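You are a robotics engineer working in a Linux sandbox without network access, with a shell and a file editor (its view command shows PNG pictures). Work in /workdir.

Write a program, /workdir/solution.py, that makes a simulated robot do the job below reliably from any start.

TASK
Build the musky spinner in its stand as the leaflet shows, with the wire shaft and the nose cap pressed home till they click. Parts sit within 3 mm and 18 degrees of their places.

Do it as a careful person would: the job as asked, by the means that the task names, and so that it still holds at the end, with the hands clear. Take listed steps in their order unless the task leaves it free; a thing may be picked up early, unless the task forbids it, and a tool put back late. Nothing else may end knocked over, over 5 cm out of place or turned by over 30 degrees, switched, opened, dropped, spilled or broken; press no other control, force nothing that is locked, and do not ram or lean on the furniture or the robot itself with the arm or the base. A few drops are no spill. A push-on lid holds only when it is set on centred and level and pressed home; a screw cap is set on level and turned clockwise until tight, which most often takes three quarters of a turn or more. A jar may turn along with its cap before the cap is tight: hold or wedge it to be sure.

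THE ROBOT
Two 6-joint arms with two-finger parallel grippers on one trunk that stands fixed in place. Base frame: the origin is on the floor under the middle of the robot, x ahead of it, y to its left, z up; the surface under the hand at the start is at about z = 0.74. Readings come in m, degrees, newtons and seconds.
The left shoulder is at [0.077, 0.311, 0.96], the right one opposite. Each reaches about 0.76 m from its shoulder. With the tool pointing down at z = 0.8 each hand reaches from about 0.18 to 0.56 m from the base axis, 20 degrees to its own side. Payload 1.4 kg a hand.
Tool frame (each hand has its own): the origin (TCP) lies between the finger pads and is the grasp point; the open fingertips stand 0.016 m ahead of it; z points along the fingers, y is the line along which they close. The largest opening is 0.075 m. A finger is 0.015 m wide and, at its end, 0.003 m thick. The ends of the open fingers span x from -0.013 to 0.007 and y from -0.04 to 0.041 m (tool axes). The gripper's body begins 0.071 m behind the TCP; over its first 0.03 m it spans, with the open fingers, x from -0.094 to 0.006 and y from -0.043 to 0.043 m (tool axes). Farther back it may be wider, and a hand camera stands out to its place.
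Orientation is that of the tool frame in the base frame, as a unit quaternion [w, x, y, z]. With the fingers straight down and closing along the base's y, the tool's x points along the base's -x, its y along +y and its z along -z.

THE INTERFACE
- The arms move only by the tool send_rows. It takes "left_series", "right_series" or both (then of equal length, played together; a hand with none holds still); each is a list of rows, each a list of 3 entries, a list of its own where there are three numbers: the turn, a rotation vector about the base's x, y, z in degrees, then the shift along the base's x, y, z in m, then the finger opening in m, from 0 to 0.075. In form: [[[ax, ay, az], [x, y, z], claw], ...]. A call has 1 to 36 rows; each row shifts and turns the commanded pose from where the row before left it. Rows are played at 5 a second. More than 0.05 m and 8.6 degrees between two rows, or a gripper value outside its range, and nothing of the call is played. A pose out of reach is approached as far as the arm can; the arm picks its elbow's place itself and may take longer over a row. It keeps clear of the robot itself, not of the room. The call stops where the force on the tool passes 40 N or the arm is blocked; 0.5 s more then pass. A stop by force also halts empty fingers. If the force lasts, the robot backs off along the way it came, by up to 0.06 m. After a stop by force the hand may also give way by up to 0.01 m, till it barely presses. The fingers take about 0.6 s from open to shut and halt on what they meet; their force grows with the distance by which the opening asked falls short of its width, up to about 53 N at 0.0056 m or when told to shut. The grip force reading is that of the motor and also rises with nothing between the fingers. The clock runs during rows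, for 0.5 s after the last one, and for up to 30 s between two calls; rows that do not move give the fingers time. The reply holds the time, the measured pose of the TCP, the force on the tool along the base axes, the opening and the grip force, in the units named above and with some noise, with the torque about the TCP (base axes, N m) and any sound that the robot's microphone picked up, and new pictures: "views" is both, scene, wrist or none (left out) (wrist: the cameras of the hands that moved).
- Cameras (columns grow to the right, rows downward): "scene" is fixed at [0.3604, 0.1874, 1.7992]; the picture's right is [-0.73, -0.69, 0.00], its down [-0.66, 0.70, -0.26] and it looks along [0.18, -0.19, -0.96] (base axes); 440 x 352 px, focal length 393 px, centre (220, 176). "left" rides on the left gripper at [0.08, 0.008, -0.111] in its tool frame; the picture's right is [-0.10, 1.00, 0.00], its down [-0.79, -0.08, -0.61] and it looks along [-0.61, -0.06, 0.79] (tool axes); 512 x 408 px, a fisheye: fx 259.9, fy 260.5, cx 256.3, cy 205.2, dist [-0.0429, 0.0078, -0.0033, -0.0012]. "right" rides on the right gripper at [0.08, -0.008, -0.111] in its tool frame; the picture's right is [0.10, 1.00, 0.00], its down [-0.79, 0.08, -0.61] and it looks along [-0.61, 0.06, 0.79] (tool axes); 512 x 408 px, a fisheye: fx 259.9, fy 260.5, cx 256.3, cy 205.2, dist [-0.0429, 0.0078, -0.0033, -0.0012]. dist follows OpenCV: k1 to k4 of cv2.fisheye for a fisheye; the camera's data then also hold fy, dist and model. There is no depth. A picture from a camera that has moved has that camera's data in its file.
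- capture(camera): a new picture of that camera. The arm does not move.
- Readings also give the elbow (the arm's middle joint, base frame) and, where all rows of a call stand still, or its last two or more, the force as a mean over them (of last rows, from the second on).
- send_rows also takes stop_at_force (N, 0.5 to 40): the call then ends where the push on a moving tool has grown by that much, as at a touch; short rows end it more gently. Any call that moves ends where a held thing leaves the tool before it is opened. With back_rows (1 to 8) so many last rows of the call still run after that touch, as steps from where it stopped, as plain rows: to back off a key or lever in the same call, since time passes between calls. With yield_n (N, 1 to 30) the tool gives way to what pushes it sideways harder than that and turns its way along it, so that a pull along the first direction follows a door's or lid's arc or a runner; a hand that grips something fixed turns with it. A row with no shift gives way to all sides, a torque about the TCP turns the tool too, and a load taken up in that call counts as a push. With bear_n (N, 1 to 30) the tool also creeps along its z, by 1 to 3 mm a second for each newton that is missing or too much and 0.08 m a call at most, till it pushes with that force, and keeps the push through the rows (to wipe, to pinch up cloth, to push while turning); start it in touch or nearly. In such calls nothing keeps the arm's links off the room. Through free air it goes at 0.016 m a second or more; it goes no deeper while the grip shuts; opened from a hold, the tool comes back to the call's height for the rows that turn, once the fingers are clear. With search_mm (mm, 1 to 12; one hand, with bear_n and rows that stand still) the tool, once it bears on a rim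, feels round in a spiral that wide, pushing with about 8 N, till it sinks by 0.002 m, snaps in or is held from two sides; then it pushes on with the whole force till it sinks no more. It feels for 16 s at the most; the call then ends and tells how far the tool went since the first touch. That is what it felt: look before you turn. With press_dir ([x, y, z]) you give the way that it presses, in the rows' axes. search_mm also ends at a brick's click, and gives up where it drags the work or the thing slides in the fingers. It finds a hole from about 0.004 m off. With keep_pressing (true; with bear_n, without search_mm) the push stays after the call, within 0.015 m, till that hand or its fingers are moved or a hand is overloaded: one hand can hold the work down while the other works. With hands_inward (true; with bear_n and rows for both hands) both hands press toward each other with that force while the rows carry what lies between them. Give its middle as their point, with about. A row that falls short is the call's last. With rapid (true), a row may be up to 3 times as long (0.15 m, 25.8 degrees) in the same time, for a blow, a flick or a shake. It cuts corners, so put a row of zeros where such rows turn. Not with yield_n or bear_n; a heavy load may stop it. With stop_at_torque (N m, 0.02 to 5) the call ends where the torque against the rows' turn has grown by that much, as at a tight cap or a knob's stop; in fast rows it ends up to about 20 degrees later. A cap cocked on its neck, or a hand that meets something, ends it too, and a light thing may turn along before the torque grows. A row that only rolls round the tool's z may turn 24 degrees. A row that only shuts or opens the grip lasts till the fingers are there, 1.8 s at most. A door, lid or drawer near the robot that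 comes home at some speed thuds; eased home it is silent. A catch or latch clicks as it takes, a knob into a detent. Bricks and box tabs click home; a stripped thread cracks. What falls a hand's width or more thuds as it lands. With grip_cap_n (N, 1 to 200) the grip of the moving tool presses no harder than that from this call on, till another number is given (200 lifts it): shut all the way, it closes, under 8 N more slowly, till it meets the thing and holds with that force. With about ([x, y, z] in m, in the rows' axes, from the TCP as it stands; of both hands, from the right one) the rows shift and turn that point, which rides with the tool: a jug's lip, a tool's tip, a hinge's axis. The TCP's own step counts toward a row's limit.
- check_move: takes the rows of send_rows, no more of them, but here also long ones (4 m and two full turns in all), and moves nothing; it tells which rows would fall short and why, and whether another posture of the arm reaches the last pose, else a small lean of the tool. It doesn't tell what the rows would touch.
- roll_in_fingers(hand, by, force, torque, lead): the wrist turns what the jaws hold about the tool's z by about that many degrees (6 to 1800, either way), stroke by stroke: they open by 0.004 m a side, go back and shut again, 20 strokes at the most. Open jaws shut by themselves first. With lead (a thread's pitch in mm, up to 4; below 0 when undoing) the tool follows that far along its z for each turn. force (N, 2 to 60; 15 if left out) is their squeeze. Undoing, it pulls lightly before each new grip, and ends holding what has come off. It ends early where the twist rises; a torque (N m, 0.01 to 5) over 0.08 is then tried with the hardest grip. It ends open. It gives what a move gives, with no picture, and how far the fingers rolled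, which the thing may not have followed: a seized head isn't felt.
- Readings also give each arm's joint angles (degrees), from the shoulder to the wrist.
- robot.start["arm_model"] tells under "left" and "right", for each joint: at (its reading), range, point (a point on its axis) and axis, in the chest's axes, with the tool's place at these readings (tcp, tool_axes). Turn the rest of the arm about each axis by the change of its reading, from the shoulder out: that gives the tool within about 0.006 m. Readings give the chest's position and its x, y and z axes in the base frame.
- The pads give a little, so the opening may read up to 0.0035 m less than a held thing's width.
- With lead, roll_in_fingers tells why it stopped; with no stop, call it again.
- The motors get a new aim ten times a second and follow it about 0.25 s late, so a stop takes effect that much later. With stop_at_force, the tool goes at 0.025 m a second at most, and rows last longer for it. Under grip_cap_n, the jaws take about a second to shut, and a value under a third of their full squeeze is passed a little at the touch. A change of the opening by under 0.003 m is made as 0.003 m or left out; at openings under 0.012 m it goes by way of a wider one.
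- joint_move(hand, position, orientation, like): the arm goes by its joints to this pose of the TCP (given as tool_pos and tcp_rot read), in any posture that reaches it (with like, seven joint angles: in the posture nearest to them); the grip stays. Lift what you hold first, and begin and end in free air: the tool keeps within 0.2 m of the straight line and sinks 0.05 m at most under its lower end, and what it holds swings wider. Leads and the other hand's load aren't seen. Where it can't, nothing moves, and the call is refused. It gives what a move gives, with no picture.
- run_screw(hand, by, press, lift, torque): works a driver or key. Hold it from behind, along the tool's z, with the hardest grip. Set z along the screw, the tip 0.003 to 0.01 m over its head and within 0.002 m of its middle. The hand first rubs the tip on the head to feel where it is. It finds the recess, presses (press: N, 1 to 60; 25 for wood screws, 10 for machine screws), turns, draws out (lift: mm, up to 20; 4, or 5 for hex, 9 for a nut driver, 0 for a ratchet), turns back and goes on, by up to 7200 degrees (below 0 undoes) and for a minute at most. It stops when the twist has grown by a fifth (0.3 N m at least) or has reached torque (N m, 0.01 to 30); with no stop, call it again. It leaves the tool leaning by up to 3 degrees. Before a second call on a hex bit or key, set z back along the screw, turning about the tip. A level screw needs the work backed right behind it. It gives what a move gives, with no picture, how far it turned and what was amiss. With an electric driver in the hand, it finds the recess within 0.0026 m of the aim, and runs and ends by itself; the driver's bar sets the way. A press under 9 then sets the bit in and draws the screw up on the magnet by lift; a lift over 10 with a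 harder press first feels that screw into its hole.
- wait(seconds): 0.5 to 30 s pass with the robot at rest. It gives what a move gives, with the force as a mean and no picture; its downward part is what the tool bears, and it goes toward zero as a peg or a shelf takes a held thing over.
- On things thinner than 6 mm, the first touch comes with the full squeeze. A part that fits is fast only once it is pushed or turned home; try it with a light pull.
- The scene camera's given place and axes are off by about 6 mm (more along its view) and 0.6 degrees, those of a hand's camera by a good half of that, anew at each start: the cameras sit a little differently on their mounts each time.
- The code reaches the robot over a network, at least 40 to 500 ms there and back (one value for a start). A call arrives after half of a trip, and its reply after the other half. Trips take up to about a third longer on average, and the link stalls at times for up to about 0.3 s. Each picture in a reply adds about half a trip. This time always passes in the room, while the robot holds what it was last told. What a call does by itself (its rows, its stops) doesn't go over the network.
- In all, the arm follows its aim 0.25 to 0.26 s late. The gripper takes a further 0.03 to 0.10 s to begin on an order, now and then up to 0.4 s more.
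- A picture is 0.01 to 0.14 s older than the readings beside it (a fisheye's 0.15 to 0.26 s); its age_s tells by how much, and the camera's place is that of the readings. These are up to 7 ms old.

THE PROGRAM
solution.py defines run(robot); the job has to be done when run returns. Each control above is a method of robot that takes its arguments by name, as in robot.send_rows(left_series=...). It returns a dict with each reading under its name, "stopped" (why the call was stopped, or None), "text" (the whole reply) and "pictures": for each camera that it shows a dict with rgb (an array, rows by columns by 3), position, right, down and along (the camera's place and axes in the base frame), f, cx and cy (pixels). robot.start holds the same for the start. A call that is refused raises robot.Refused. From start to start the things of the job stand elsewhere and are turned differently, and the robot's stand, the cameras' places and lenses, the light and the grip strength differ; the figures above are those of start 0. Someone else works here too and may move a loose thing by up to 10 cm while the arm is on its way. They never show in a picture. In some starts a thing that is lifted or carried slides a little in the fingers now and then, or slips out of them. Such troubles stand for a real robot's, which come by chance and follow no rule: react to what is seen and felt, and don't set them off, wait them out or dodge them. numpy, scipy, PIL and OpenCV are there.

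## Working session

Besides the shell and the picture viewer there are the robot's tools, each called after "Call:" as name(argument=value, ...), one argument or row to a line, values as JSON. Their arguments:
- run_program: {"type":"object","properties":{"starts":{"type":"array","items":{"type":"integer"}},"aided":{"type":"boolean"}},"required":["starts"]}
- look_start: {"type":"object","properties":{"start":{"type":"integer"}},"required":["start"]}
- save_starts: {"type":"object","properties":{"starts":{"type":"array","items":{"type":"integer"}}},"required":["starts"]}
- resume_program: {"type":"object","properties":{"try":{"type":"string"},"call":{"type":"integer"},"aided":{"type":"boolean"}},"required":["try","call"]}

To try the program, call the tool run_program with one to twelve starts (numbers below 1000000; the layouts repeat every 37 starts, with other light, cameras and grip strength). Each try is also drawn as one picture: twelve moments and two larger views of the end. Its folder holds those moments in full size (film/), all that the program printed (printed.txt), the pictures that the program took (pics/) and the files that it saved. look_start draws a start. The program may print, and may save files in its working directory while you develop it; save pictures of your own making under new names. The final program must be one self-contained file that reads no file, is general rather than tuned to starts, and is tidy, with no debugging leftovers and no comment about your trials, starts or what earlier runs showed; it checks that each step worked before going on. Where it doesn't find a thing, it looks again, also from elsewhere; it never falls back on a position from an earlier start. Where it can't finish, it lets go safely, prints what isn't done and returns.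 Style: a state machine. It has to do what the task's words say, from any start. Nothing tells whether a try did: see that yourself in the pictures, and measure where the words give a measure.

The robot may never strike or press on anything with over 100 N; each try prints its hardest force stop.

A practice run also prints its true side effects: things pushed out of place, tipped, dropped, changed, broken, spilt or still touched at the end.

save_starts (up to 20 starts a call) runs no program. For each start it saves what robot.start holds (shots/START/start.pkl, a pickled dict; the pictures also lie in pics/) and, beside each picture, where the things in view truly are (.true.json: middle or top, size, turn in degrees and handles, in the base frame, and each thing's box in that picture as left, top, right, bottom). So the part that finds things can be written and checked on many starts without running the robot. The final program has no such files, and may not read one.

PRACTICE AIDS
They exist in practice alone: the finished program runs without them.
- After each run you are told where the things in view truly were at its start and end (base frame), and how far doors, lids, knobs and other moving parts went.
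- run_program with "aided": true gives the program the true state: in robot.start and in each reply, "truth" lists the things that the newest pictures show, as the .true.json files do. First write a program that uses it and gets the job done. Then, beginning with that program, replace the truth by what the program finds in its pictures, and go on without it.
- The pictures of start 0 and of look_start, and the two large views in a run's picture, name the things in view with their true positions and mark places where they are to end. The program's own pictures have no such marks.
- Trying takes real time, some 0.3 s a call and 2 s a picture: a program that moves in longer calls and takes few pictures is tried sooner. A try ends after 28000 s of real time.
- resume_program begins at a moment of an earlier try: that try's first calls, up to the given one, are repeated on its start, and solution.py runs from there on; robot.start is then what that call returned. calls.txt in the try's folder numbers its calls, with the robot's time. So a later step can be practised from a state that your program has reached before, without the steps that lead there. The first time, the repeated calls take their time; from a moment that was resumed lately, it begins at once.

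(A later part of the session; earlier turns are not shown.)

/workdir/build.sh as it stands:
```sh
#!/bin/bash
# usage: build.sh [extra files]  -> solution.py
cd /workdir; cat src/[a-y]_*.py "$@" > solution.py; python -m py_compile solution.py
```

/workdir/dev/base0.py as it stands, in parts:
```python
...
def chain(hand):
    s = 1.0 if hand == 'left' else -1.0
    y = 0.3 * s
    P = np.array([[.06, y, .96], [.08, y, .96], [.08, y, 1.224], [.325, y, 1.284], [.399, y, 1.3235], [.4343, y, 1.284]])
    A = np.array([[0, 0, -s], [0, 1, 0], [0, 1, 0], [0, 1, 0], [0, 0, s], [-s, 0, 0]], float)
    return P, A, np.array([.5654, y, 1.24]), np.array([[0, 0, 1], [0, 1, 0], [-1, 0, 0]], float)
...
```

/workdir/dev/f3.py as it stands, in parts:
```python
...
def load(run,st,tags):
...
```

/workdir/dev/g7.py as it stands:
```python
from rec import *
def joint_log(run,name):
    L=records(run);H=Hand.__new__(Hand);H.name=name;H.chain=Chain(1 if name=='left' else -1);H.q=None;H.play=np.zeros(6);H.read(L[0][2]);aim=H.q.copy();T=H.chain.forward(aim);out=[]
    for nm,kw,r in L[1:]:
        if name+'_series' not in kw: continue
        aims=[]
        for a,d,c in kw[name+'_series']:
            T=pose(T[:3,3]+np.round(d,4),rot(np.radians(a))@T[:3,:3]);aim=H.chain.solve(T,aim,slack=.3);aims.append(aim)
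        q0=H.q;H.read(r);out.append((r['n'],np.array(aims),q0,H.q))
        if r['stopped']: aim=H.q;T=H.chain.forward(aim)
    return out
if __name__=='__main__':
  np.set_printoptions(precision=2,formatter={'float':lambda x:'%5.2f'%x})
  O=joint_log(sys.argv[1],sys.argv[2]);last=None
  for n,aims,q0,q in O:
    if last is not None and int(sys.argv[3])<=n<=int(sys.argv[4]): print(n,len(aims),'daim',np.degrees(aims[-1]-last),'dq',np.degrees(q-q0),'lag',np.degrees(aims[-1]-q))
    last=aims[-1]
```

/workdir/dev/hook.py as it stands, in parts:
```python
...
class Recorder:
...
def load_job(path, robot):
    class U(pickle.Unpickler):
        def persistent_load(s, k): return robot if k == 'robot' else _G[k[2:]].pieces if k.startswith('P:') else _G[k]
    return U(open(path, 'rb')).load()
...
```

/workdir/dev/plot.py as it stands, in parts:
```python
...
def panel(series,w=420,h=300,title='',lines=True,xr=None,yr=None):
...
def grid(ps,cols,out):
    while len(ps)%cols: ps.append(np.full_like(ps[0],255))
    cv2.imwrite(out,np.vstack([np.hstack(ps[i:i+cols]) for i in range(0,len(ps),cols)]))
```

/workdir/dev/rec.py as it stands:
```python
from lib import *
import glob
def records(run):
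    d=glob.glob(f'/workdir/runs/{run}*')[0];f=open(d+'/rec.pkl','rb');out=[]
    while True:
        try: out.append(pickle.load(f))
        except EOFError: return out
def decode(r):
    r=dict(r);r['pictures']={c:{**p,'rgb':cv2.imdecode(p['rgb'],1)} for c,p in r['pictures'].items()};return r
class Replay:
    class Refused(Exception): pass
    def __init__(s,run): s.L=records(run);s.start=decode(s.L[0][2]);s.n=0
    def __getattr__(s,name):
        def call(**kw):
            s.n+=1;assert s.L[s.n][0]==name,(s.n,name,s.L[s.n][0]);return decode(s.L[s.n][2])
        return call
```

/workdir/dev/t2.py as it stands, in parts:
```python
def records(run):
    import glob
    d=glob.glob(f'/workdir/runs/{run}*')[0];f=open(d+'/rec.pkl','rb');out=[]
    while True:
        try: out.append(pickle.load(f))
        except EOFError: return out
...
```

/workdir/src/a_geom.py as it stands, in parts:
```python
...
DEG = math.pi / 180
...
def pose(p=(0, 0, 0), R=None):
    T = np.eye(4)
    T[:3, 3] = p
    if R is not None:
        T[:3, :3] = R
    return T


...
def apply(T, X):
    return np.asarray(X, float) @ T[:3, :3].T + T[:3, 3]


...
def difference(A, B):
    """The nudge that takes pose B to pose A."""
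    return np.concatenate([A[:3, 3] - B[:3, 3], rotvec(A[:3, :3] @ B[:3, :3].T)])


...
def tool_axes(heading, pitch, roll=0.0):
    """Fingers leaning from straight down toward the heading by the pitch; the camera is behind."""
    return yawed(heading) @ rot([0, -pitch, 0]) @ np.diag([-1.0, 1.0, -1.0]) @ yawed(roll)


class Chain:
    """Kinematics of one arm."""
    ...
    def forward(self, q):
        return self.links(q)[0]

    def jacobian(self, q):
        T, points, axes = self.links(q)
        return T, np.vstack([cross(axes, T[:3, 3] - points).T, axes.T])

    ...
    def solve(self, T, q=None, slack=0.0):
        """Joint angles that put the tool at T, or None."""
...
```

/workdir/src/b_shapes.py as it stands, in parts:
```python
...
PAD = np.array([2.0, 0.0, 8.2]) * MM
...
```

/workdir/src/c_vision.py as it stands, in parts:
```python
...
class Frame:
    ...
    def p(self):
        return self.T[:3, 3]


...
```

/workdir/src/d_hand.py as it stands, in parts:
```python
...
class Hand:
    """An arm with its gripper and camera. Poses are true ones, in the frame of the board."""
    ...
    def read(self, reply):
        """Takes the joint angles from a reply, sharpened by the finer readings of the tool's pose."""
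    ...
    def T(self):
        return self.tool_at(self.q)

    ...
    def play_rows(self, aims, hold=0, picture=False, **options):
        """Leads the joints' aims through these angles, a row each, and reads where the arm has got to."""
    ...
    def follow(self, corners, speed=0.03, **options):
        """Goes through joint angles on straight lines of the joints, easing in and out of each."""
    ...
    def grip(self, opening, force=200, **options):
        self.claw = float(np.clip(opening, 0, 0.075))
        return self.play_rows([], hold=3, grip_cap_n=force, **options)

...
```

View /workdir/start0/pics/000_scene.png

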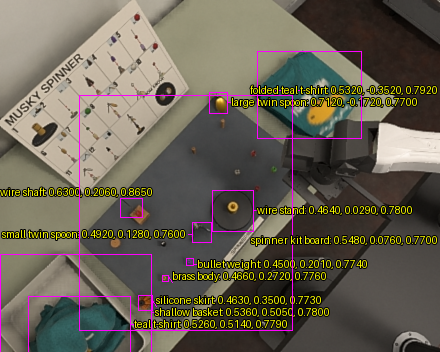

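```bash
cd /workdir/dev && python3 g7.py 014 left 33 86; cat t3.py; cat t2.py
```

```text
33 21 daim [22.25 46.09 11.97 -83.37  1.26 -0.23] dq [21.91 45.45 11.89 -83.02  1.12 -0.20] lag [ 0.15  0.41  0.13 -0.10  0.11 -0.01]
34 7 daim [-0.67  3.60 -4.78  1.51  0.19  0.34] dq [-0.39  3.82 -4.68  1.41  0.19  0.10] lag [-0.13  0.19  0.03 -0.00  0.11  0.23]
35 2 daim [ 0.63 -0.84  1.13 -1.10 -0.27  0.17] dq [ 0.34 -0.17  1.00 -1.10  0.01  0.30] lag [ 0.16 -0.49  0.16 -0.00 -0.17  0.10]
36 6 daim [-0.70  3.51 -4.55  1.72 -0.37 -0.63] dq [-0.47  2.66 -3.93  0.99 -0.41 -0.50] lag [-0.07  0.36 -0.47  0.72 -0.13 -0.03]
37 2 daim [ 0.65  0.17 -0.16  0.30  0.82  0.79] dq [ 0.30  0.09 -0.42  0.80  0.57  0.41] lag [ 0.28  0.44 -0.21  0.21  0.11  0.35]
38 2 daim [ 0.02  0.07  0.74 -0.87 -0.73 -0.22] dq [ 0.20  0.10  0.44 -0.48 -0.27  0.19] lag [ 0.10  0.40  0.08 -0.18 -0.34 -0.06]
39 2 daim [-0.66 -0.35 -0.67  0.28 -0.03 -0.38] dq [-0.36 -0.07 -0.40  0.30 -0.12 -0.40] lag [-0.20  0.12 -0.19 -0.20 -0.25 -0.04]
40 2 daim [-0.04  0.34  0.62 -0.28  0.60  0.21] dq [-0.24  0.11  0.52 -0.81  0.13  0.01] lag [-0.00  0.35 -0.08  0.33  0.23  0.16]
41 2 daim [ 0.65 -0.71 -0.68  0.87 -0.25  0.02] dq [ 0.51 -0.12 -0.18  0.62  0.07  0.06] lag [ 0.14 -0.24 -0.58  0.58 -0.09  0.11]
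42 3 daim [ 0.00  0.00  0.00  0.00  0.00  0.00] dq [ 0.04 -0.08 -0.41  0.69  0.03  0.11] lag [ 0.10 -0.15 -0.16 -0.11 -0.13  0.00]
43 7 daim [-0.06 -1.66 -0.13  2.29  0.11  0.17] dq [-0.02 -1.20 -0.11  1.59  0.07  0.14] lag [ 0.05 -0.62 -0.18  0.59 -0.09  0.04]
44 12 daim [-0.02 -4.07 -0.73  4.29 -0.29 -0.25] dq [ 0.07 -4.26 -0.60  4.81 -0.21 -0.24] lag [-0.03 -0.44 -0.31  0.07 -0.18  0.02]
46 17 daim [23.18 -20.75 24.38 -3.78 -6.20 -3.17] dq [22.87 -21.33 23.97 -3.02 -6.48 -3.19] lag [ 0.28  0.15  0.10 -0.69  0.11  0.04]
49 6 daim [ 0.05  2.77  0.28 -1.76  0.66 -0.10] dq [ 0.26  2.79  0.23 -2.27  0.67  0.01] lag [ 0.07  0.13  0.14 -0.18  0.09 -0.08]
50 2 daim [-0.57  0.44  0.32 -0.84 -0.78 -0.14] dq [-0.40  0.49  0.31 -0.99 -0.77 -0.35] lag [-0.09  0.09  0.16 -0.03  0.09  0.13]
51 2 daim [ 0.12 -0.80  0.01  0.65  0.67  0.64] dq [-0.12 -0.21  0.12  0.57  0.51  0.64] lag [ 0.14 -0.50  0.05  0.06  0.25  0.13]
52 2 daim [ 0.35 -0.04 -0.56 -0.56 -0.57 -0.74] dq [ 0.46 -0.22 -0.36 -0.30 -0.20 -0.50] lag [ 0.04 -0.32 -0.15 -0.20 -0.12 -0.11]
53 3 daim [-0.52  0.71  0.63  0.42  0.20  0.19] dq [-0.53  0.38  0.42  0.40 -0.04 -0.08] lag [ 0.05  0.00  0.06 -0.18  0.12  0.16]
54 3 daim [ 0.53 -0.71 -0.52 -0.58 -0.04  0.30] dq [ 0.34 -0.28 -0.38 -0.37  0.01  0.45] lag [ 0.23 -0.43 -0.08 -0.39  0.07  0.01]
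55 2 daim [ 0.05  0.58  0.55  0.16  0.01 -0.62] dq [ 0.21  0.03  0.40 -0.40  0.03 -0.51] lag [ 0.08  0.13  0.07  0.18  0.05 -0.10]
58 2 daim [-0.04  0.34 -1.10  0.95  0.03  0.68] dq [ 0.02  0.19 -0.68  0.99 -0.09  0.32] lag [ 0.02  0.28 -0.35  0.14  0.18  0.26]
59 2 daim [-0.34  0.10 -0.08  0.05  0.26 -0.20] dq [-0.38  0.11 -0.11  0.11  0.01  0.10] lag [ 0.06  0.27 -0.33  0.07  0.43 -0.04]
60 2 daim [ 0.47  0.03  0.19 -0.37  0.11  0.09] dq [ 0.28  0.05 -0.16  0.08  0.17  0.02] lag [ 0.26  0.25  0.02 -0.38  0.37  0.03]
61 2 daim [ 0.05 -0.29  0.17 -0.09 -0.21  0.02] dq [ 0.06  0.11  0.22 -0.42  0.00  0.08] lag [ 0.24 -0.16 -0.03 -0.05  0.16 -0.02]
64 2 daim [-0.09 -0.38 -0.74  1.32  0.01 -0.37] dq [ 0.17 -0.35 -0.24  0.94  0.18 -0.40] lag [-0.02 -0.19 -0.53  0.33 -0.02  0.00]
65 2 daim [-0.39  0.67 -0.11  0.09 -0.28  0.47] dq [-0.25  0.10 -0.22  0.38 -0.16  0.39] lag [-0.16  0.38 -0.42  0.04 -0.13  0.08]
66 2 daim [-0.11  0.05  0.41 -0.50 -0.06 -0.49] dq [-0.17  0.06 -0.00  0.02 -0.13 -0.37] lag [-0.10  0.37 -0.01 -0.48 -0.05 -0.04]
67 2 daim [ 0.12 -0.28  0.04 -0.17  0.54  0.41] dq [-0.13 -0.06  0.10 -0.62  0.20  0.39] lag [ 0.14  0.16 -0.07 -0.03  0.29 -0.02]
68 2 daim [ 0.37  0.28 -0.42  0.56 -0.53 -0.46] dq [ 0.19  0.12 -0.04  0.18 -0.39 -0.22] lag [ 0.33  0.32 -0.44  0.34  0.15 -0.26]
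69 2 daim [ 0.12 -0.60  0.19  0.13  0.60  0.15] dq [ 0.18 -0.07 -0.07  0.61  0.42 -0.18] lag [ 0.27 -0.21 -0.19 -0.13  0.33  0.08]
72 2 daim [-0.74  0.27  0.63 -1.42 -0.68 -0.16] dq [-0.50  0.00  0.10 -1.08 -0.61 -0.01] lag [ 0.03  0.05  0.34 -0.47  0.26 -0.07]
73 2 daim [ 0.51  0.00  0.25 -0.11  0.55 -0.01] dq [ 0.32  0.02  0.40 -0.22  0.41 -0.13] lag [ 0.22  0.04  0.19 -0.36  0.40  0.05]
76 2 daim [-0.11 -0.38 -0.21  0.68 -0.46  0.29] dq [-0.03 -0.01  0.02  0.13 -0.03  0.32] lag [ 0.14 -0.33 -0.03  0.20 -0.03  0.02]
77 2 daim [-0.03 -0.08  0.01  0.16 -0.11 -0.12] dq [-0.07 -0.07  0.02  0.30 -0.27 -0.10] lag [ 0.19 -0.34 -0.04  0.06  0.13  0.00]
78 2 daim [-0.08 -0.03 -0.23 -0.43  0.44 -0.10] dq [-0.02 -0.23 -0.05 -0.32  0.28 -0.16] lag [ 0.13 -0.13 -0.22 -0.05  0.29  0.06]
79 2 daim [-0.01  0.68  0.20  0.51 -0.41  0.22] dq [-0.03  0.32  0.10  0.30 -0.17  0.18] lag [ 0.15  0.22 -0.12  0.15  0.05  0.11]
80 2 daim [-0.02 -0.62 -0.19 -0.37  0.14 -0.15] dq [-0.02 -0.09 -0.09 -0.09 -0.13 -0.10] lag [ 0.14 -0.30 -0.22 -0.12  0.32  0.05]
83 9 daim [ 0.30  2.04  1.23 -2.46  0.24 -0.09] dq [ 0.12  1.59  0.71 -2.10  0.22 -0.00] lag [ 0.33  0.15  0.30 -0.48  0.34 -0.04]
86 5 daim [ 0.15  2.27  0.02 -2.05  0.14 -0.00] dq [ 0.37  2.12  0.15 -2.38  0.30  0.02] lag [ 0.10  0.30  0.17 -0.15  0.19 -0.06]
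def run(robot):
    R = Recorder(robot); h=Hand(R,'right'); log=[]
    q0=h.chain.solve(pose([.40,.0,1.0],tool_axes(40*DEG,45*DEG)))
    h.follow([q0],hold=2)
    def ramp(tag,n,rows,step,hold=0,turn=0,**kw):
        for sg in (1,-1):
            for k in range(n):
                d=(np.array([-.6,.4,.7])*step*sg*1e-3).round(4).tolist()
                r=R.send_rows(right_series=[[[0,0,turn*sg],d,.075]]*rows+[[[0,0,0],[0,0,0],.075]]*hold,**kw);h.read(r)
                log.append((tag,sg,np.array(d)*rows,turn*sg*rows,h.q.copy(),r['time']))
    ramp('1x3',14,1,3);ramp('3x1',14,3,1);ramp('1x3h',14,1,3,hold=5);ramp('1x1',24,1,1);ramp('1x3stop',14,1,3,stop_at_force=30)
    ramp('8x1',6,8,1);ramp('1x3yield',14,1,3,yield_n=30)
    pickle.dump(log,open('log.pkl','wb'))
def records(run):
    import glob
    d=glob.glob(f'/workdir/runs/{run}*')[0];f=open(d+'/rec.pkl','rb');out=[]
    while True:
        try: out.append(pickle.load(f))
        except EOFError: return out
def decode(r):
    r=dict(r);r['pictures']={c:{**p,'rgb':cv2.imdecode(p['rgb'],1)} for c,p in r['pictures'].items()};return r
class Replay:
    def __init__(s,run): s.L=records(run);s.start=decode(s.L[0][2]);s.n=0
    def __getattr__(s,name):
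        def call(**kw):
            s.n+=1;assert s.L[s.n][0]==name,(s.n,name,s.L[s.n][0]);return decode(s.L[s.n][2])
        return call
def run(robot):
    R = Recorder(robot); P=Replay('011_start0'); b=Bench(P)
    b.first_look();b.find_board();b.refine_arms((6,4,3,2,1.5));b.refine_arms((3,2,1.5));b.views+=b.scan();b.refine_arms((3,2,1.5))
    for h in b.hands: b.park(h)
    print(P.n,len(P.L))
    for D in (STAND,SKIRT,LARGE_SPOON,SMALL_SPOON): b.things[D]=b.search(D,b.views)[1]
    b.missing=set();log=[]
    for h in b.hands: h.robot=R
    for h,p,lean,turn in ((b.hands[1],[.03,-.06,0],40,20),(b.hands[0],[-.13,.24,0],10,0)):
        p=np.array(p);Rt=tool_axes(h.bearing(p)+turn*DEG,lean*DEG);tip=np.array([.007,0,.0137])
        at=lambda z:pose(p+UP*z-Rt@tip,Rt)
        h.claw=0.0
        v=h.view(b.travel(h,h.solve(at(.03)),hold=1,picture=True));v2=h.view();b.register(v);b.register(v2)
        print('reg',difference(v.T,v.tool@h.mount)*U6,difference(v2.T,v.T)*U6,v.matched)
        h.drift=v2.T@inverse(h.T@h.mount)
        def show(tag):
            log.append((h.name,tag,h.aim.copy(),h.q.copy(),h.force.copy(),np.array(R.last[h.name+'_torque']),h.errors.copy()))
            print(tag,'tip',(apply(h.T,tip)-p)*1e3,'lag',np.degrees(h.aim-h.q),'F',h.force)
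        for z in (12,8,6,4,3,2,1,0,-1,-2,-3):
            h.glide(at(z*MM));show('z%d'%z)
        a0=h.aim.copy();q0=h.q.copy();l0=h.load.copy();pt=apply(h.T,tip)
        gs=[(F,h.give(np.array(F,float),pt)) for F in ((0,0,-4),(0,0,-8),(0,0,-12),(3,0,-12),(-3,0,-12),(0,3,-12),(0,-3,-12),(0,0,-12),(0,0,-18),(0,0,-24),(0,0,-12),(0,0,-6),(0,0,0))]
        for F,g in gs:
            h.play_rows(list(np.linspace(h.aim,a0+g,5)[1:]),hold=3);show(str(F))
        h.load=l0
        for z in (2,10,30): h.glide(at(z*MM));show('z%d'%z)
        b.park(h);h.drift=pose();show('park')
    pickle.dump(log,open('log.pkl','wb'))
```

```bash
cd /workdir && cat > dev/t4.py <<'EOF'
def run(robot):
    R = Recorder(robot); log=[]
    for name in ('left','right'):
        h=Hand(R,name)
        q0=h.chain.solve(pose([.42,.2*h.side,1.02],tool_axes(-15*h.side*DEG,48*DEG)))
        h.follow([q0],hold=2)
        for j in range(6):
            st=[.08,.08,.08,.12,.12,.12][j]*DEG
            for sg,n in ((1,9),(-1,16),(1,12),(-1,5)):
                for k in range(n):
                    a=h.aim.copy();a[j]+=sg*st
                    h.play_rows([a]);log.append((name,j,a,h.q.copy(),R.t))
        h.follow([np.radians([-12, -5, 100, 50, 90, 0])])
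    pickle.dump(log,open('log.pkl','wb'))
EOF
./build.sh dev/hook.py dev/t4.py; cat dev/plot.py
```

```text
import numpy as np, cv2
def panel(series,w=420,h=300,title='',lines=True,xr=None,yr=None):
    im=np.full((h,w,3),255,np.uint8)
    X=np.concatenate([np.asarray(s[0],float) for s in series]);Y=np.concatenate([np.asarray(s[1],float) for s in series])
    x0,x1=xr or (X.min(),X.max());y0,y1=yr or (Y.min(),Y.max())
    if x1-x0<1e-9:x1+=1
    if y1-y0<1e-9:y1+=1
    f=lambda x,y:(int(45+(x-x0)/(x1-x0)*(w-55)),int(h-20-(y-y0)/(y1-y0)*(h-40)))
    for t in np.linspace(0,1,5):
        cv2.line(im,f(x0,y0+t*(y1-y0)),f(x1,y0+t*(y1-y0)),(225,225,225));cv2.line(im,f(x0+t*(x1-x0),y0),f(x0+t*(x1-x0),y1),(225,225,225))
        cv2.putText(im,'%.3g'%(y0+t*(y1-y0)),(0,f(x0,y0+t*(y1-y0))[1]+4),0,0.38,(0,0,0));cv2.putText(im,'%.3g'%(x0+t*(x1-x0)),(f(x0+t*(x1-x0),y0)[0]-14,h-5),0,0.38,(0,0,0))
    cols=[(200,0,0),(0,0,220),(0,150,0),(0,140,200),(160,0,160),(90,90,90)]
    for k,(x,y) in enumerate(series):
        P=[f(a,b) for a,b in zip(x,y)]
        for i,p in enumerate(P):
            cv2.circle(im,p,2,cols[k%6],-1)
            if lines and i: cv2.line(im,P[i-1],p,cols[k%6])
    cv2.putText(im,title,(50,13),0,0.45,(0,0,0));return im
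def grid(ps,cols,out):
    while len(ps)%cols: ps.append(np.full_like(ps[0],255))
    cv2.imwrite(out,np.vstack([np.hstack(ps[i:i+cols]) for i in range(0,len(ps),cols)]))
```

Call:
run_program(
  starts=[0],
)

```text
start 0: the program ran to its end; ended at 473 s after 508 calls; force stops 0; side effects: none; picture: runs/015_start0/film.png
truly, at the start (base frame, m): wire stand middle [0.464, 0.029, 0.78], turned 106.0 degrees; silicone skirt middle [0.463, 0.35, 0.773], turned 39.0 degrees; bullet weight middle [0.45, 0.201, 0.774], turned -87.0 degrees; glass bead middle [0.455, -0.059, 0.769], turned -87.0 degrees; brass body middle [0.466, 0.272, 0.776], turned -87.0 degrees; glass bead middle [0.459, -0.129, 0.769], turned -87.0 degrees; large twin spoon middle [0.712, -0.172, 0.77], turned 167.0 degrees; glass bead middle [0.525, -0.055, 0.769], turned -87.0 degrees; glass bead middle [0.529, -0.125, 0.769], turned -87.0 degrees; small twin spoon middle [0.492, 0.128, 0.76], turned -110.0 degrees; wire shaft middle [0.63, 0.206, 0.865], turned -87.0 degrees; nose cap middle [0.53, 0.216, 0.776], turned -87.0 degrees; teal t-shirt middle [0.526, 0.514, 0.779], its own corners (two of the hem, then the upper outer ends) [[0.521, 0.434, 0.746], [0.503, 0.509, 0.745], [0.624, 0.531, 0.745], [0.453, 0.453, 0.747]], the middle of its top edge [0.579, 0.606, 0.746], 17% lying open; shallow basket middle [0.536, 0.505, 0.78], turned 0.0 degrees; folded teal t-shirt middle [0.532, -0.352, 0.792], turned -90.0 degrees; spinner kit board middle [0.548, 0.076, 0.77], turned -87.0 degrees
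truly, at the end (base frame, m): wire stand middle [0.464, 0.029, 0.78], turned 106.0 degrees; silicone skirt middle [0.463, 0.35, 0.773], turned 39.0 degrees; bullet weight middle [0.45, 0.201, 0.774], turned -87.0 degrees; glass bead middle [0.455, -0.059, 0.769], turned -87.0 degrees; brass body middle [0.466, 0.272, 0.776], turned -87.0 degrees; glass bead middle [0.459, -0.129, 0.769], turned -87.0 degrees; large twin spoon middle [0.712, -0.172, 0.77], turned 167.0 degrees; glass bead middle [0.525, -0.055, 0.769], turned -87.0 degrees; glass bead middle [0.529, -0.125, 0.769], turned -87.0 degrees; small twin spoon middle [0.492, 0.128, 0.76], turned -110.0 degrees; wire shaft middle [0.63, 0.206, 0.865], turned -87.0 degrees; folded teal t-shirt middle [0.532, -0.352, 0.792], turned -90.0 degrees; folded teal t-shirt middle [0.537, -0.357, 0.771], turned -89.0 degrees; teal t-shirt middle [0.526, 0.514, 0.779], its own corners (two of the hem, then the upper outer ends) [[0.521, 0.434, 0.746], [0.503, 0.509, 0.745], [0.624, 0.531, 0.745], [0.453, 0.453, 0.747]], the middle of its top edge [0.579, 0.606, 0.746], 17% lying open; folded teal t-shirt middle [0.539, -0.353, 0.75], turned -91.0 degrees; shallow basket middle [0.536, 0.505, 0.78], turned 0.0 degrees
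```

```bash
cd /workdir/dev && cat > h1.py <<'EOF'
from lib import *
from plot import *
L=pickle.load(open('/workdir/runs/015_start0/log.pkl','rb'))
ps=[]
for name in ('left','right'):
    for j in range(6):
        r=[x for x in L if x[0]==name and x[1]==j]
        a=np.degrees([x[2] for x in r]);q=np.degrees([x[3] for x in r])
        ps.append(panel([(a[:,j]-a[0,j],q[:,j]-a[0,j])],330,250,title=f'{name} J{j+1}'))
        print(name,j,'range of the others',np.ptp(q,axis=0).round(2))
grid(ps,4,'/tmp/p.png')
EOF
python3 h1.py
```

```text
left 0 range of the others [1.03 0.13 0.1  0.22 0.37 0.45]
left 1 range of the others [0.34 1.04 0.36 0.45 0.4  0.12]
left 2 range of the others [0.28 0.27 1.49 0.72 0.23 0.12]
left 3 range of the others [0.27 0.18 0.48 1.71 0.32 0.12]
left 4 range of the others [0.43 0.09 0.11 0.33 1.29 0.32]
left 5 range of the others [0.3  0.12 0.12 0.42 0.57 1.72]
right 0 range of the others [1.1  0.07 0.18 0.18 0.61 0.46]
right 1 range of the others [0.25 0.67 0.56 0.47 0.23 0.11]
right 2 range of the others [0.27 0.31 1.43 0.53 0.34 0.13]
right 3 range of the others [0.29 0.22 0.4  1.46 0.32 0.2 ]
right 4 range of the others [0.33 0.16 0.14 0.4  1.65 0.17]
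right 5 range of the others [0.28 0.2  0.28 0.2  0.41 1.51]
```

View /tmp/p.png

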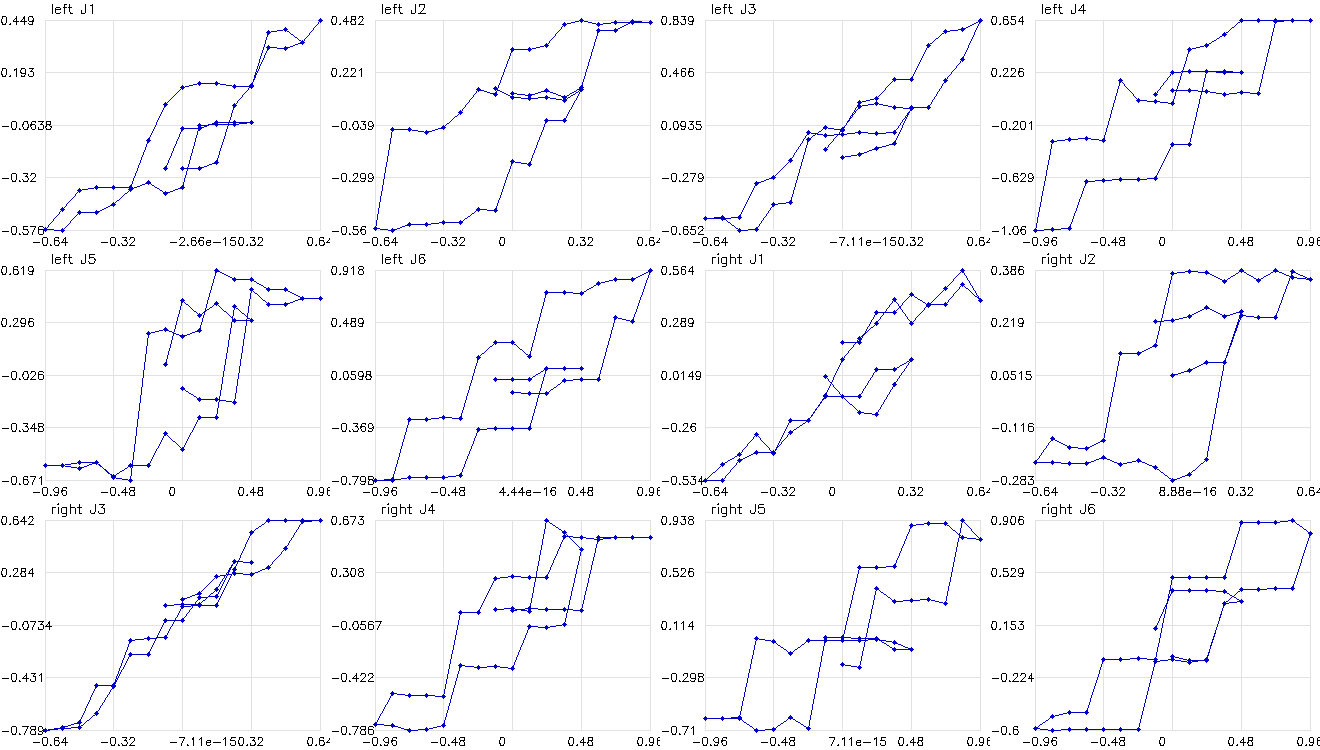

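```bash
cd /workdir/dev && cat > h2.py <<'EOF'
from lib import *
np.set_printoptions(formatter={'float':lambda x:'%5.2f'%x},linewidth=200)
L=pickle.load(open('/workdir/runs/015_start0/log.pkl','rb'))
name=sys.argv[1];ch=Chain(1 if name=='left' else -1)
for j in map(int,sys.argv[2]):
    r=[x for x in L if x[0]==name and x[1]==j];print('joint',j+1)
    for p,x in list(zip(r,r[1:]))[6:30]:
        d=difference(ch.forward(x[2]),ch.forward(x[3]))
        print('%5.2f'%np.degrees(x[2][j]-r[0][2][j]),'dq',np.degrees(x[3]-p[3]),'lag',np.degrees(x[2]-x[3]),'cart',d[:3]*1e3,np.degrees(d[3:]))
EOF
python3 h2.py right 51
```

```text
joint 6
 0.84 dq [ 0.00  0.00  0.00  0.00  0.00  0.00] lag [ 0.00 -0.06  0.11 -0.15 -0.01  0.43] cart [-0.01  0.37  0.00] [ 0.34 -0.02 -0.28]
 0.96 dq [-0.02  0.05 -0.04 -0.02 -0.01  0.39] lag [ 0.02 -0.11  0.15 -0.13  0.00  0.15] cart [-0.24  0.18 -0.04] [ 0.13 -0.06 -0.08]
 0.84 dq [ 0.12 -0.07  0.08 -0.04  0.02  0.10] lag [-0.10 -0.04  0.06 -0.09 -0.01 -0.07] cart [ 0.23 -0.66  0.01] [-0.02 -0.07 -0.05]
 0.72 dq [-0.09  0.02 -0.02 -0.02 -0.02 -0.02] lag [-0.02 -0.06  0.08 -0.07  0.00 -0.16] cart [-0.04 -0.26 -0.01] [-0.11 -0.08  0.09]
 0.60 dq [ 0.00  0.00  0.00  0.00  0.00  0.00] lag [-0.02 -0.06  0.08 -0.07  0.00 -0.28] cart [-0.01 -0.35 -0.01] [-0.20 -0.10  0.17]
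 0.48 dq [ 0.00  0.00  0.00  0.00  0.00  0.00] lag [-0.02 -0.06  0.08 -0.07  0.00 -0.40] cart [ 0.01 -0.44 -0.01] [-0.28 -0.12  0.25]
 0.36 dq [-0.08 -0.00 -0.01 -0.03 -0.21 -0.39] lag [ 0.06 -0.06  0.09 -0.04  0.21 -0.13] cart [-0.16 -0.36 -0.18] [-0.23 -0.07 -0.01]
 0.24 dq [ 0.03 -0.00  0.03 -0.06  0.03  0.00] lag [ 0.03 -0.05  0.06  0.02  0.18 -0.25] cart [-0.20 -0.60 -0.16] [-0.31 -0.05  0.06]
 0.12 dq [ 0.00  0.00  0.00  0.00  0.00  0.00] lag [ 0.03 -0.05  0.06  0.02  0.18 -0.37] cart [-0.17 -0.68 -0.16] [-0.40 -0.07  0.14]
 0.00 dq [-0.00  0.01  0.01 -0.00 -0.00  0.00] lag [ 0.03 -0.06  0.05  0.03  0.18 -0.49] cart [-0.14 -0.77 -0.08] [-0.48 -0.10  0.22]
-0.12 dq [-0.09  0.03 -0.04  0.12 -0.02 -0.59] lag [ 0.12 -0.09  0.09 -0.09  0.20 -0.03] cart [-0.14  0.12  0.18] [-0.13 -0.13 -0.01]
-0.24 dq [ 0.07 -0.04  0.00  0.07  0.05  0.00] lag [ 0.05 -0.05  0.09 -0.16  0.16 -0.15] cart [ 0.24 -0.20  0.08] [-0.18 -0.17  0.03]
-0.36 dq [-0.01 -0.00  0.00  0.00  0.00 -0.00] lag [ 0.06 -0.04  0.09 -0.16  0.15 -0.27] cart [ 0.26 -0.22  0.09] [-0.26 -0.19  0.12]
-0.48 dq [ 0.00  0.00  0.00  0.00  0.00  0.00] lag [ 0.06 -0.04  0.09 -0.16  0.15 -0.39] cart [ 0.29 -0.31  0.09] [-0.35 -0.21  0.20]
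-0.60 dq [ 0.16 -0.07  0.22 -0.20  0.07 -0.38] lag [-0.10  0.03 -0.13  0.04  0.09 -0.12] cart [ 0.61 -0.88  0.63] [-0.13 -0.10 -0.09]
-0.72 dq [-0.14 -0.01 -0.01  0.03 -0.08  0.00] lag [ 0.04  0.04 -0.13  0.01  0.17 -0.25] cart [ 0.53 -0.32  0.63] [-0.27 -0.15  0.07]
-0.84 dq [ 0.02 -0.01  0.00  0.01 -0.01 -0.03] lag [ 0.01  0.04 -0.13  0.01  0.18 -0.34] cart [ 0.63 -0.53  0.64] [-0.34 -0.17  0.11]
-0.96 dq [ 0.17 -0.02  0.00 -0.02  0.28 -0.09] lag [-0.15  0.06 -0.13  0.03 -0.10 -0.37] cart [ 0.65 -0.83  0.47] [-0.19 -0.09  0.17]
-0.84 dq [ 0.01  0.01 -0.00  0.01  0.03 -0.01] lag [-0.16  0.05 -0.13  0.02 -0.13 -0.24] cart [ 0.63 -0.69  0.51] [-0.08 -0.07  0.10]
-0.72 dq [-0.16 -0.00 -0.01  0.07 -0.11  0.00] lag [ 0.01  0.05 -0.12 -0.05 -0.03 -0.12] cart [ 0.62  0.19  0.65] [-0.04 -0.13  0.11]
-0.60 dq [-0.00  0.00 -0.01 -0.01  0.00 -0.00] lag [ 0.01  0.05 -0.11 -0.05 -0.03 -0.00] cart [ 0.53  0.28  0.56] [ 0.04 -0.09  0.03]
-0.48 dq [ 0.00  0.00  0.00  0.00  0.00  0.00] lag [ 0.01  0.05 -0.11 -0.05 -0.03  0.12] cart [ 0.50  0.37  0.56] [ 0.13 -0.07 -0.05]
-0.36 dq [ 0.00  0.00  0.00  0.00  0.00  0.00] lag [ 0.01  0.05 -0.11 -0.05 -0.03  0.24] cart [ 0.48  0.46  0.56] [ 0.22 -0.05 -0.13]
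-0.24 dq [ 0.00  0.00  0.00  0.00  0.00  0.00] lag [ 0.01  0.05 -0.11 -0.05 -0.03  0.36] cart [ 0.46  0.55  0.56] [ 0.30 -0.03 -0.21]
joint 2
 0.56 dq [-0.06  0.15  0.03 -0.12 -0.02 -0.01] lag [ 0.01  0.18  0.13  0.02  0.08 -0.11] cart [-0.25 -0.35 -2.06] [-0.22  0.28  0.02]
 0.64 dq [ 0.00 -0.02  0.04 -0.03  0.00 -0.00] lag [ 0.01  0.28  0.09  0.05  0.08 -0.11] cart [-0.10 -0.31 -2.48] [-0.25  0.37  0.02]
 0.56 dq [-0.00  0.01  0.01 -0.00 -0.00  0.00] lag [ 0.01  0.20  0.08  0.05  0.08 -0.11] cart [-0.17 -0.33 -1.91] [-0.22  0.28  0.02]
 0.48 dq [ 0.10  0.02 -0.08  0.09  0.09  0.02] lag [-0.09  0.09  0.16 -0.05 -0.00 -0.14] cart [-0.13 -0.73 -1.59] [-0.15  0.18  0.01]
 0.40 dq [-0.02 -0.03  0.05 -0.02 -0.07 -0.01] lag [-0.06  0.05  0.11 -0.02  0.07 -0.13] cart [-0.07 -0.76 -1.02] [-0.17  0.10 -0.03]
 0.32 dq [ 0.01  0.03 -0.04  0.05 -0.01 -0.03] lag [-0.08 -0.06  0.15 -0.08  0.08 -0.10] cart [-0.11 -0.85 -0.44] [-0.12 -0.02 -0.07]
 0.24 dq [-0.08 -0.03  0.05 -0.02 -0.01  0.02] lag [ 0.00 -0.11  0.10 -0.05  0.09 -0.12] cart [-0.18 -0.40  0.13] [-0.13 -0.10  0.01]
 0.16 dq [-0.03  0.03 -0.06  0.10  0.01 -0.01] lag [ 0.03 -0.22  0.16 -0.15  0.08 -0.11] cart [-0.24 -0.20  0.60] [-0.08 -0.23  0.04]
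 0.08 dq [ 0.01  0.00 -0.03  0.10 -0.01  0.01] lag [ 0.02 -0.30  0.19 -0.25  0.09 -0.12] cart [-0.07 -0.26  1.18] [-0.05 -0.39  0.03]
 0.00 dq [ 0.00 -0.01 -0.01  0.00  0.00 -0.00] lag [ 0.02 -0.37  0.20 -0.25  0.09 -0.12] cart [-0.15 -0.29  1.59] [-0.03 -0.45  0.03]
-0.08 dq [ 0.17 -0.23  0.00 -0.18  0.04 -0.01] lag [-0.15 -0.23  0.19 -0.07  0.05 -0.11] cart [-0.32 -1.36  0.23] [-0.08 -0.13 -0.12]
-0.16 dq [-0.11 -0.03 -0.02  0.19 -0.02 -0.02] lag [-0.05 -0.28  0.21 -0.26  0.07 -0.08] cart [-0.00 -0.57  0.93] [-0.01 -0.34 -0.04]
-0.24 dq [ 0.00  0.00  0.00  0.00  0.00  0.00] lag [-0.05 -0.36  0.21 -0.26  0.07 -0.08] cart [-0.09 -0.60  1.43] [ 0.01 -0.42 -0.04]
-0.32 dq [ 0.10 -0.28  0.12 -0.08  0.10  0.02] lag [-0.15 -0.16  0.09 -0.17 -0.03 -0.10] cart [ 0.34 -0.89  0.81] [ 0.01 -0.25 -0.06]
-0.40 dq [-0.08 -0.02 -0.01 -0.13 -0.01  0.01] lag [-0.07 -0.22  0.10 -0.05 -0.02 -0.11] cart [-0.29 -0.56  0.75] [-0.02 -0.17  0.02]
-0.48 dq [ 0.04  0.00 -0.00 -0.00 -0.01  0.01] lag [-0.11 -0.30  0.10 -0.05 -0.02 -0.12] cart [-0.30 -0.88  1.25] [-0.01 -0.25 -0.02]
-0.56 dq [-0.00  0.03 -0.03 -0.03  0.00 -0.00] lag [-0.11 -0.41  0.13 -0.01 -0.02 -0.12] cart [-0.63 -0.96  1.64] [-0.00 -0.30 -0.02]
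-0.64 dq [-0.01 -0.08  0.01  0.01  0.00 -0.00] lag [-0.10 -0.41  0.12 -0.03 -0.02 -0.12] cart [-0.57 -0.89  1.74] [ 0.01 -0.33 -0.01]
-0.56 dq [ 0.00  0.00  0.00  0.00  0.00  0.00] lag [-0.10 -0.33  0.12 -0.03 -0.02 -0.12] cart [-0.49 -0.87  1.25] [-0.01 -0.25 -0.01]
-0.48 dq [-0.01 -0.00  0.00  0.00  0.00 -0.00] lag [-0.09 -0.25  0.12 -0.03 -0.02 -0.12] cart [-0.41 -0.77  0.76] [-0.03 -0.17 -0.00]
-0.40 dq [ 0.00  0.00  0.00  0.00  0.00  0.00] lag [-0.09 -0.17  0.12 -0.03 -0.02 -0.12] cart [-0.32 -0.75  0.27] [-0.05 -0.09 -0.00]
-0.32 dq [ 0.00  0.02  0.03 -0.00 -0.00  0.00] lag [-0.09 -0.11  0.09 -0.03 -0.02 -0.12] cart [-0.15 -0.72  0.09] [-0.06 -0.06 -0.00]
-0.24 dq [-0.10 -0.02  0.02  0.04 -0.12 -0.00] lag [ 0.00 -0.01  0.07 -0.08  0.10 -0.11] cart [ 0.11 -0.37 -0.24] [-0.15 -0.05 -0.00]
-0.16 dq [ 0.01  0.01  0.03 -0.07 -0.00  0.00] lag [-0.01  0.06  0.04 -0.00  0.11 -0.12] cart [ 0.05 -0.44 -0.64] [-0.18  0.05 -0.01]
```

```bash
cd /workdir
cd dev && cat > h3.py <<'EOF'
from g7 import *
np.set_printoptions(formatter={'float':lambda x:'%6.2f'%x},linewidth=200)
L={r['n']:r for _,_,r in records('014')};ch=Chain(1)
for n,aims,q0,q in joint_log('014','left'):
    if 86<=n<=96:
        r=L[n];W=np.r_[r['left_wrist_force'],r['left_torque']];T,J=ch.jacobian(q);tau=-J.T@W;lag=aims[-1]-q
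        d=difference(ch.forward(aims[-1]),T)
        print(n,'q',np.degrees(q),'tau',tau,'K',tau/lag,'cart',d[:3]*1e3,np.degrees(d[3:]))
print(L[97]['text'][:900])
EOF
python3 h3.py
```

```text
86 q [ 33.30  27.21 127.75 -33.58  85.62  -3.18] tau [  0.18   0.38   0.32   0.14  -0.04  -0.01] K [ 97.59  73.20 107.14 -50.85 -11.47   6.56] cart [ -1.23   0.46  -2.93] [  0.30   0.18   0.02]
87 q [ 33.30  27.20 127.95 -33.97  85.59  -3.21] tau [  0.45   0.46   0.41   0.17  -0.13   0.01] K [240.23  88.95 -843.89  40.81 -33.49 -23.90] cart [ -1.08   0.43  -3.01] [  0.40   0.34   0.06]
88 q [ 33.27  27.44 128.04 -34.39  85.60  -3.20] tau [  0.26   1.25   0.79   0.43  -0.07   0.00] K [104.47  68.25  74.64  16.94 -13.97  -1.43] cart [ -8.99   5.52 -16.43] [  1.87   2.49   0.07]
89 q [ 33.28  27.67 128.72 -36.00  85.60  -3.22] tau [  0.20   2.13   1.41   0.79  -0.03   0.03] K [ 89.99  67.43 121.77  11.72  -5.19 -61.26] cart [-16.76  11.06 -29.79] [  3.66   5.15   0.16]
90 q [ 33.14  27.80 128.84 -36.26  85.51  -3.31] tau [  0.18   3.09   1.71   0.99  -0.02  -0.02] K [ 38.21  66.57  75.57  11.54  -2.00 -25.78] cart [-25.59  16.01 -42.56] [  5.07   7.25   0.20]
91 q [ 33.27  28.02 129.50 -37.69  85.53  -3.27] tau [  0.06   4.00   1.77   1.14   0.01  -0.01] K [ 22.16  66.63  73.65   9.20   0.71 -94.28] cart [-33.35  22.60 -54.78] [  6.83   9.75   0.35]
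92 q [ 33.30  28.19 129.78 -38.33  85.60  -3.11] tau [ -0.29   5.62   2.75   1.73   0.19  -0.03] K [-143.27  75.49  86.89  11.63  18.43  11.57] cart [-42.10  28.86 -66.50] [  8.43  11.90   0.26]
93 q [ 33.30  28.51 130.11 -39.30  85.61  -3.12] tau [  0.32   7.16   3.25   2.15  -0.01   0.00] K [160.53  83.35  83.78  12.00  -0.52  -1.62] cart [-51.60  35.35 -77.28] [ 10.02  14.24   0.31]
94 q [ 33.43  28.82 130.61 -40.40  85.68  -3.14] tau [  0.36   7.63   3.23   2.23   0.03  -0.02] K [-1244.78  77.89  75.56  10.51   2.75   8.83] cart [-60.28  42.46 -87.20] [ 11.60  16.57   0.46]
95 q [ 33.44  29.12 131.11 -41.61  85.66  -2.99] tau [ -0.24   8.30   3.81   2.62   0.27  -0.07] K [698.44  75.39  82.11  10.60  20.19  12.34] cart [-69.81  49.23 -96.93] [ 13.34  18.88   0.42]
96 q [ 33.37  29.45 131.39 -42.31  85.59  -3.00] tau [ -0.10   9.02   4.66   3.09   0.19  -0.04] K [-125.03  74.25  86.44  11.29  11.92   8.32] cart [-79.90  55.74 -105.45] [ 14.85  20.99   0.46]
time: 224.6
left_tool_pos: [0.4557, 0.0275, 0.8327]
left_tcp_rot: [0.504, 0.285, 0.798, -0.169]
left_wrist_force: [-1.6, 1.7, 3.2]
left_torque: [0.06, 0.09, -0.09]
left_opening: 0.0145
left_finger_force: 52.4
left_joint angles: [33.3, 29.2, 0.0, 132.3, -45.7, 85.6, -3.2]
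left_elbow: [0.1841, 0.2179, 1.1901]
right_tool_pos: [0.3401, -0.0179, 0.8801]
right_tcp_rot: [0.349, -0.203, 0.91, 0.087]
right_wrist_force: [0.6, 0.2, 1.1]
right_torque: [0.01, 0.03, 0.04]
right_opening: 0.075
right_finger_force: 0.1
right_joint angles: [49.5, 8.8, 0.0, 126.3, 4.9, 105.1, 18.7]
right_elbow: [0.099, -0.254, 1.221]
left joints allow a turn about the tool's z of: [20.0, -120.0]
chest position: [-0.0001, -0.0001, 0.9599]
chest axes: [[1.0, 0.0, 0.0], [0.0, 1.0, 0.0], [0.0, 0.0, 1.0]]
stops so far: 1
stopped in row 4 (left hand): the arm was blocked; the commanded pose is now the measured one
```

```bash
cd /workdir/dev && cat > h4.py <<'EOF'
from rec import *
np.set_printoptions(formatter={'float':lambda x:'%6.2f'%x},linewidth=200)
L=records('012')
for nm,kw,r in L[1:]:
    for name in ('left','right'):
        if name+'_series' in kw and abs(r[name+'_wrist_force'][2])>14 or (name+'_series' in kw and r['stopped']): print(r['n'],name,r[name+'_wrist_force'],len(kw[name+'_series']),r['stopped'])
import os
print(os.listdir('/workdir/runs/012_start0'))
print(open('/workdir/runs/012_start0/printed.txt').read()[:6000])
EOF
python3 h4.py | cut -c1-170 | grep -v '^z'
```

```text
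Traceback (most recent call last):
  File "/workdir/dev/h4.py", line 6, in <module>
    if name+'_series' in kw and abs(r[name+'_wrist_force'][2])>14 or (name+'_series' in kw and r['stopped']): print(r['n'],name,r[name+'_wrist_force'],len(kw[name+'_series']),r['stopped'])
                                                                                                                    ~^^^^^
KeyError: 'n'
```

```bash
cd /workdir && cut -c1-150 runs/012_start0/printed.txt | grep -v '^z' | head -50; tail -5 runs/012_start0/calls.txt | cut -c1-250
```

```text
33 34
   [2] TEXT taken
reg [-1.05 -0.55  0.47 -0.09  0.07 -0.02] [ 1.08  1.   -0.23  0.01 -0.07  0.02] 328.5658440589905
(0, 0, -4) tip [ 1.83  0.38 -1.03] lag [ 0.27  2.86  1.48  0.53  1.17 -0.19] F [-2.6 -2.1  6.6]
(0, 0, -8) tip [ 1.69  0.4  -2.26] lag [ 0.33  4.49  2.3   1.52  1.76 -0.2 ] F [-1.6 -0.9 10.7]
(0, 0, -12) tip [ 1.91  0.53 -3.63] lag [ 0.44  6.26  2.62  3.19  2.34 -0.3 ] F [-7.2 -3.1 16.1]
(3, 0, -12) tip [ 3.45 -0.75 -3.07] lag [-0.04  5.99  1.73  2.75  3.8  -0.93] F [-3.7 -2.2 14.5]
(-3, 0, -12) tip [ 0.91  2.65 -3.63] lag [0.91 6.74 2.95 4.5  1.13 0.19] F [-2.6 -4.  15.9]
(0, 3, -12) tip [ 0.15  4.93 -3.01] lag [1.34 6.1  2.27 3.01 0.12 0.11] F [-4.4 -5.4 13.9]
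(0, -3, -12) tip [ 4.68 -3.4  -3.74] lag [-0.5   6.41  2.9   3.82  4.84 -0.89] F [-3.9  0.1 15.9]
(0, 0, -12) tip [ 2.35  0.96 -3.68] lag [ 0.31  6.1   2.9   3.11  2.4  -0.41] F [-4.8 -3.8 14.1]
(0, 0, -18) tip [ 1.14  1.4  -5.52] lag [ 0.45  8.89  3.31  5.29  3.4  -0.48] F [-6.3 -4.3 21.2]
   [23] STOPPED stopped in row 7 (right hand): the arm was blocked (hand on something outside); the commanded pose is now the measured one
   [23] TEXT stops so far: 1
   [23] TEXT stopped in row 7 (right hand): the arm was blocked (hand on something outside); the commanded pose is now the measured one
(0, 0, -24) tip [4.4  4.02 0.09] lag [ 0.25  8.64  3.06  5.09  3.15 -0.64] F [-0.6 -1.6  1.7]
   [24] TEXT stops so far: 1
(0, 0, -12) tip [17.85  7.14 15.66] lag [ 0.39  5.96  6.42  2.58  2.4  -0.42] F [ 4.3  1.9 -0.6]
   [25] TEXT stops so far: 1
(0, 0, -6) tip [38.73 20.26 47.65] lag [ 0.3   3.45  9.5   1.97  2.15 -0.39] F [0.9 0.4 0. ]
   [26] TEXT stops so far: 1
(0, 0, 0) tip [59.5  32.56 86.37] lag [ 0.25  0.35 14.79 -0.22  2.04 -0.57] F [-3.8 -1.7  0.4]
Traceback (most recent call last):
  File "solution.py", line 1296, in run
    for z in (2,10,30): h.glide(at(z*MM));show('z%d'%z)
                        ~~~~~~~^^^^^^^^^^
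  File "solution.py", line 783, in glide
    return self.play_rows(self.lead(self.line(T, step)), **options)
           ~~~~~~~~~~~~~~^^^^^^^^^^^^^^^^^^^^^^^^^^^^^^^^^^^^^^^^^^
  File "solution.py", line 740, in play_rows
    reply = self.robot.send_rows(**{self.name + '_series': rows[first:first + 36]}, views=views, **options)
  File "solution.py", line 1251, in call
    r = f(**kw); s.n += 1; s._put(name, kw, r)
Refused: row 1 steps farther than a row can; nothing moved
55 166.4 s send_rows
56 168.4 s send_rows
57 170.5 s send_rows
58 172.6 s send_rows
59 174.8 s send_rows
```

```bash
cd /workdir && cat > dev/t5.py <<'EOF'
def run(robot):
    R = REC[0] = Recorder(robot); R.n=86
    job, name = load_job(glob.glob('/workdir/runs/014*/states/086_press*.pkl')[0], R); h=job.hand
    h.grip(0)
    def go(n,**k):
        r=R.send_rows(left_series=[[[0,0,0],[0,0,0],0.0]]*n,**k);h.read(r)
        print(k,'t %.1f'%r['time'],apply(h.T,PAD)*1e3,'F',h.force,'q',np.degrees(h.q),[l for l in r['text'].split('\n') if not l.startswith(('time','left','right','chest'))])
    go(20,bear_n=12,press_dir=[0,0,-1]);go(2)
    go(36,bear_n=30,press_dir=[0,0,-1]);go(2)
    go(36,bear_n=30,press_dir=[0,0,-1],keep_pressing=True);go(2)
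    go(36,bear_n=30,press_dir=[0,0,-1]);go(2)
EOF
./build.sh dev/hook.py dev/t5.py
```

```text
(no output)
```

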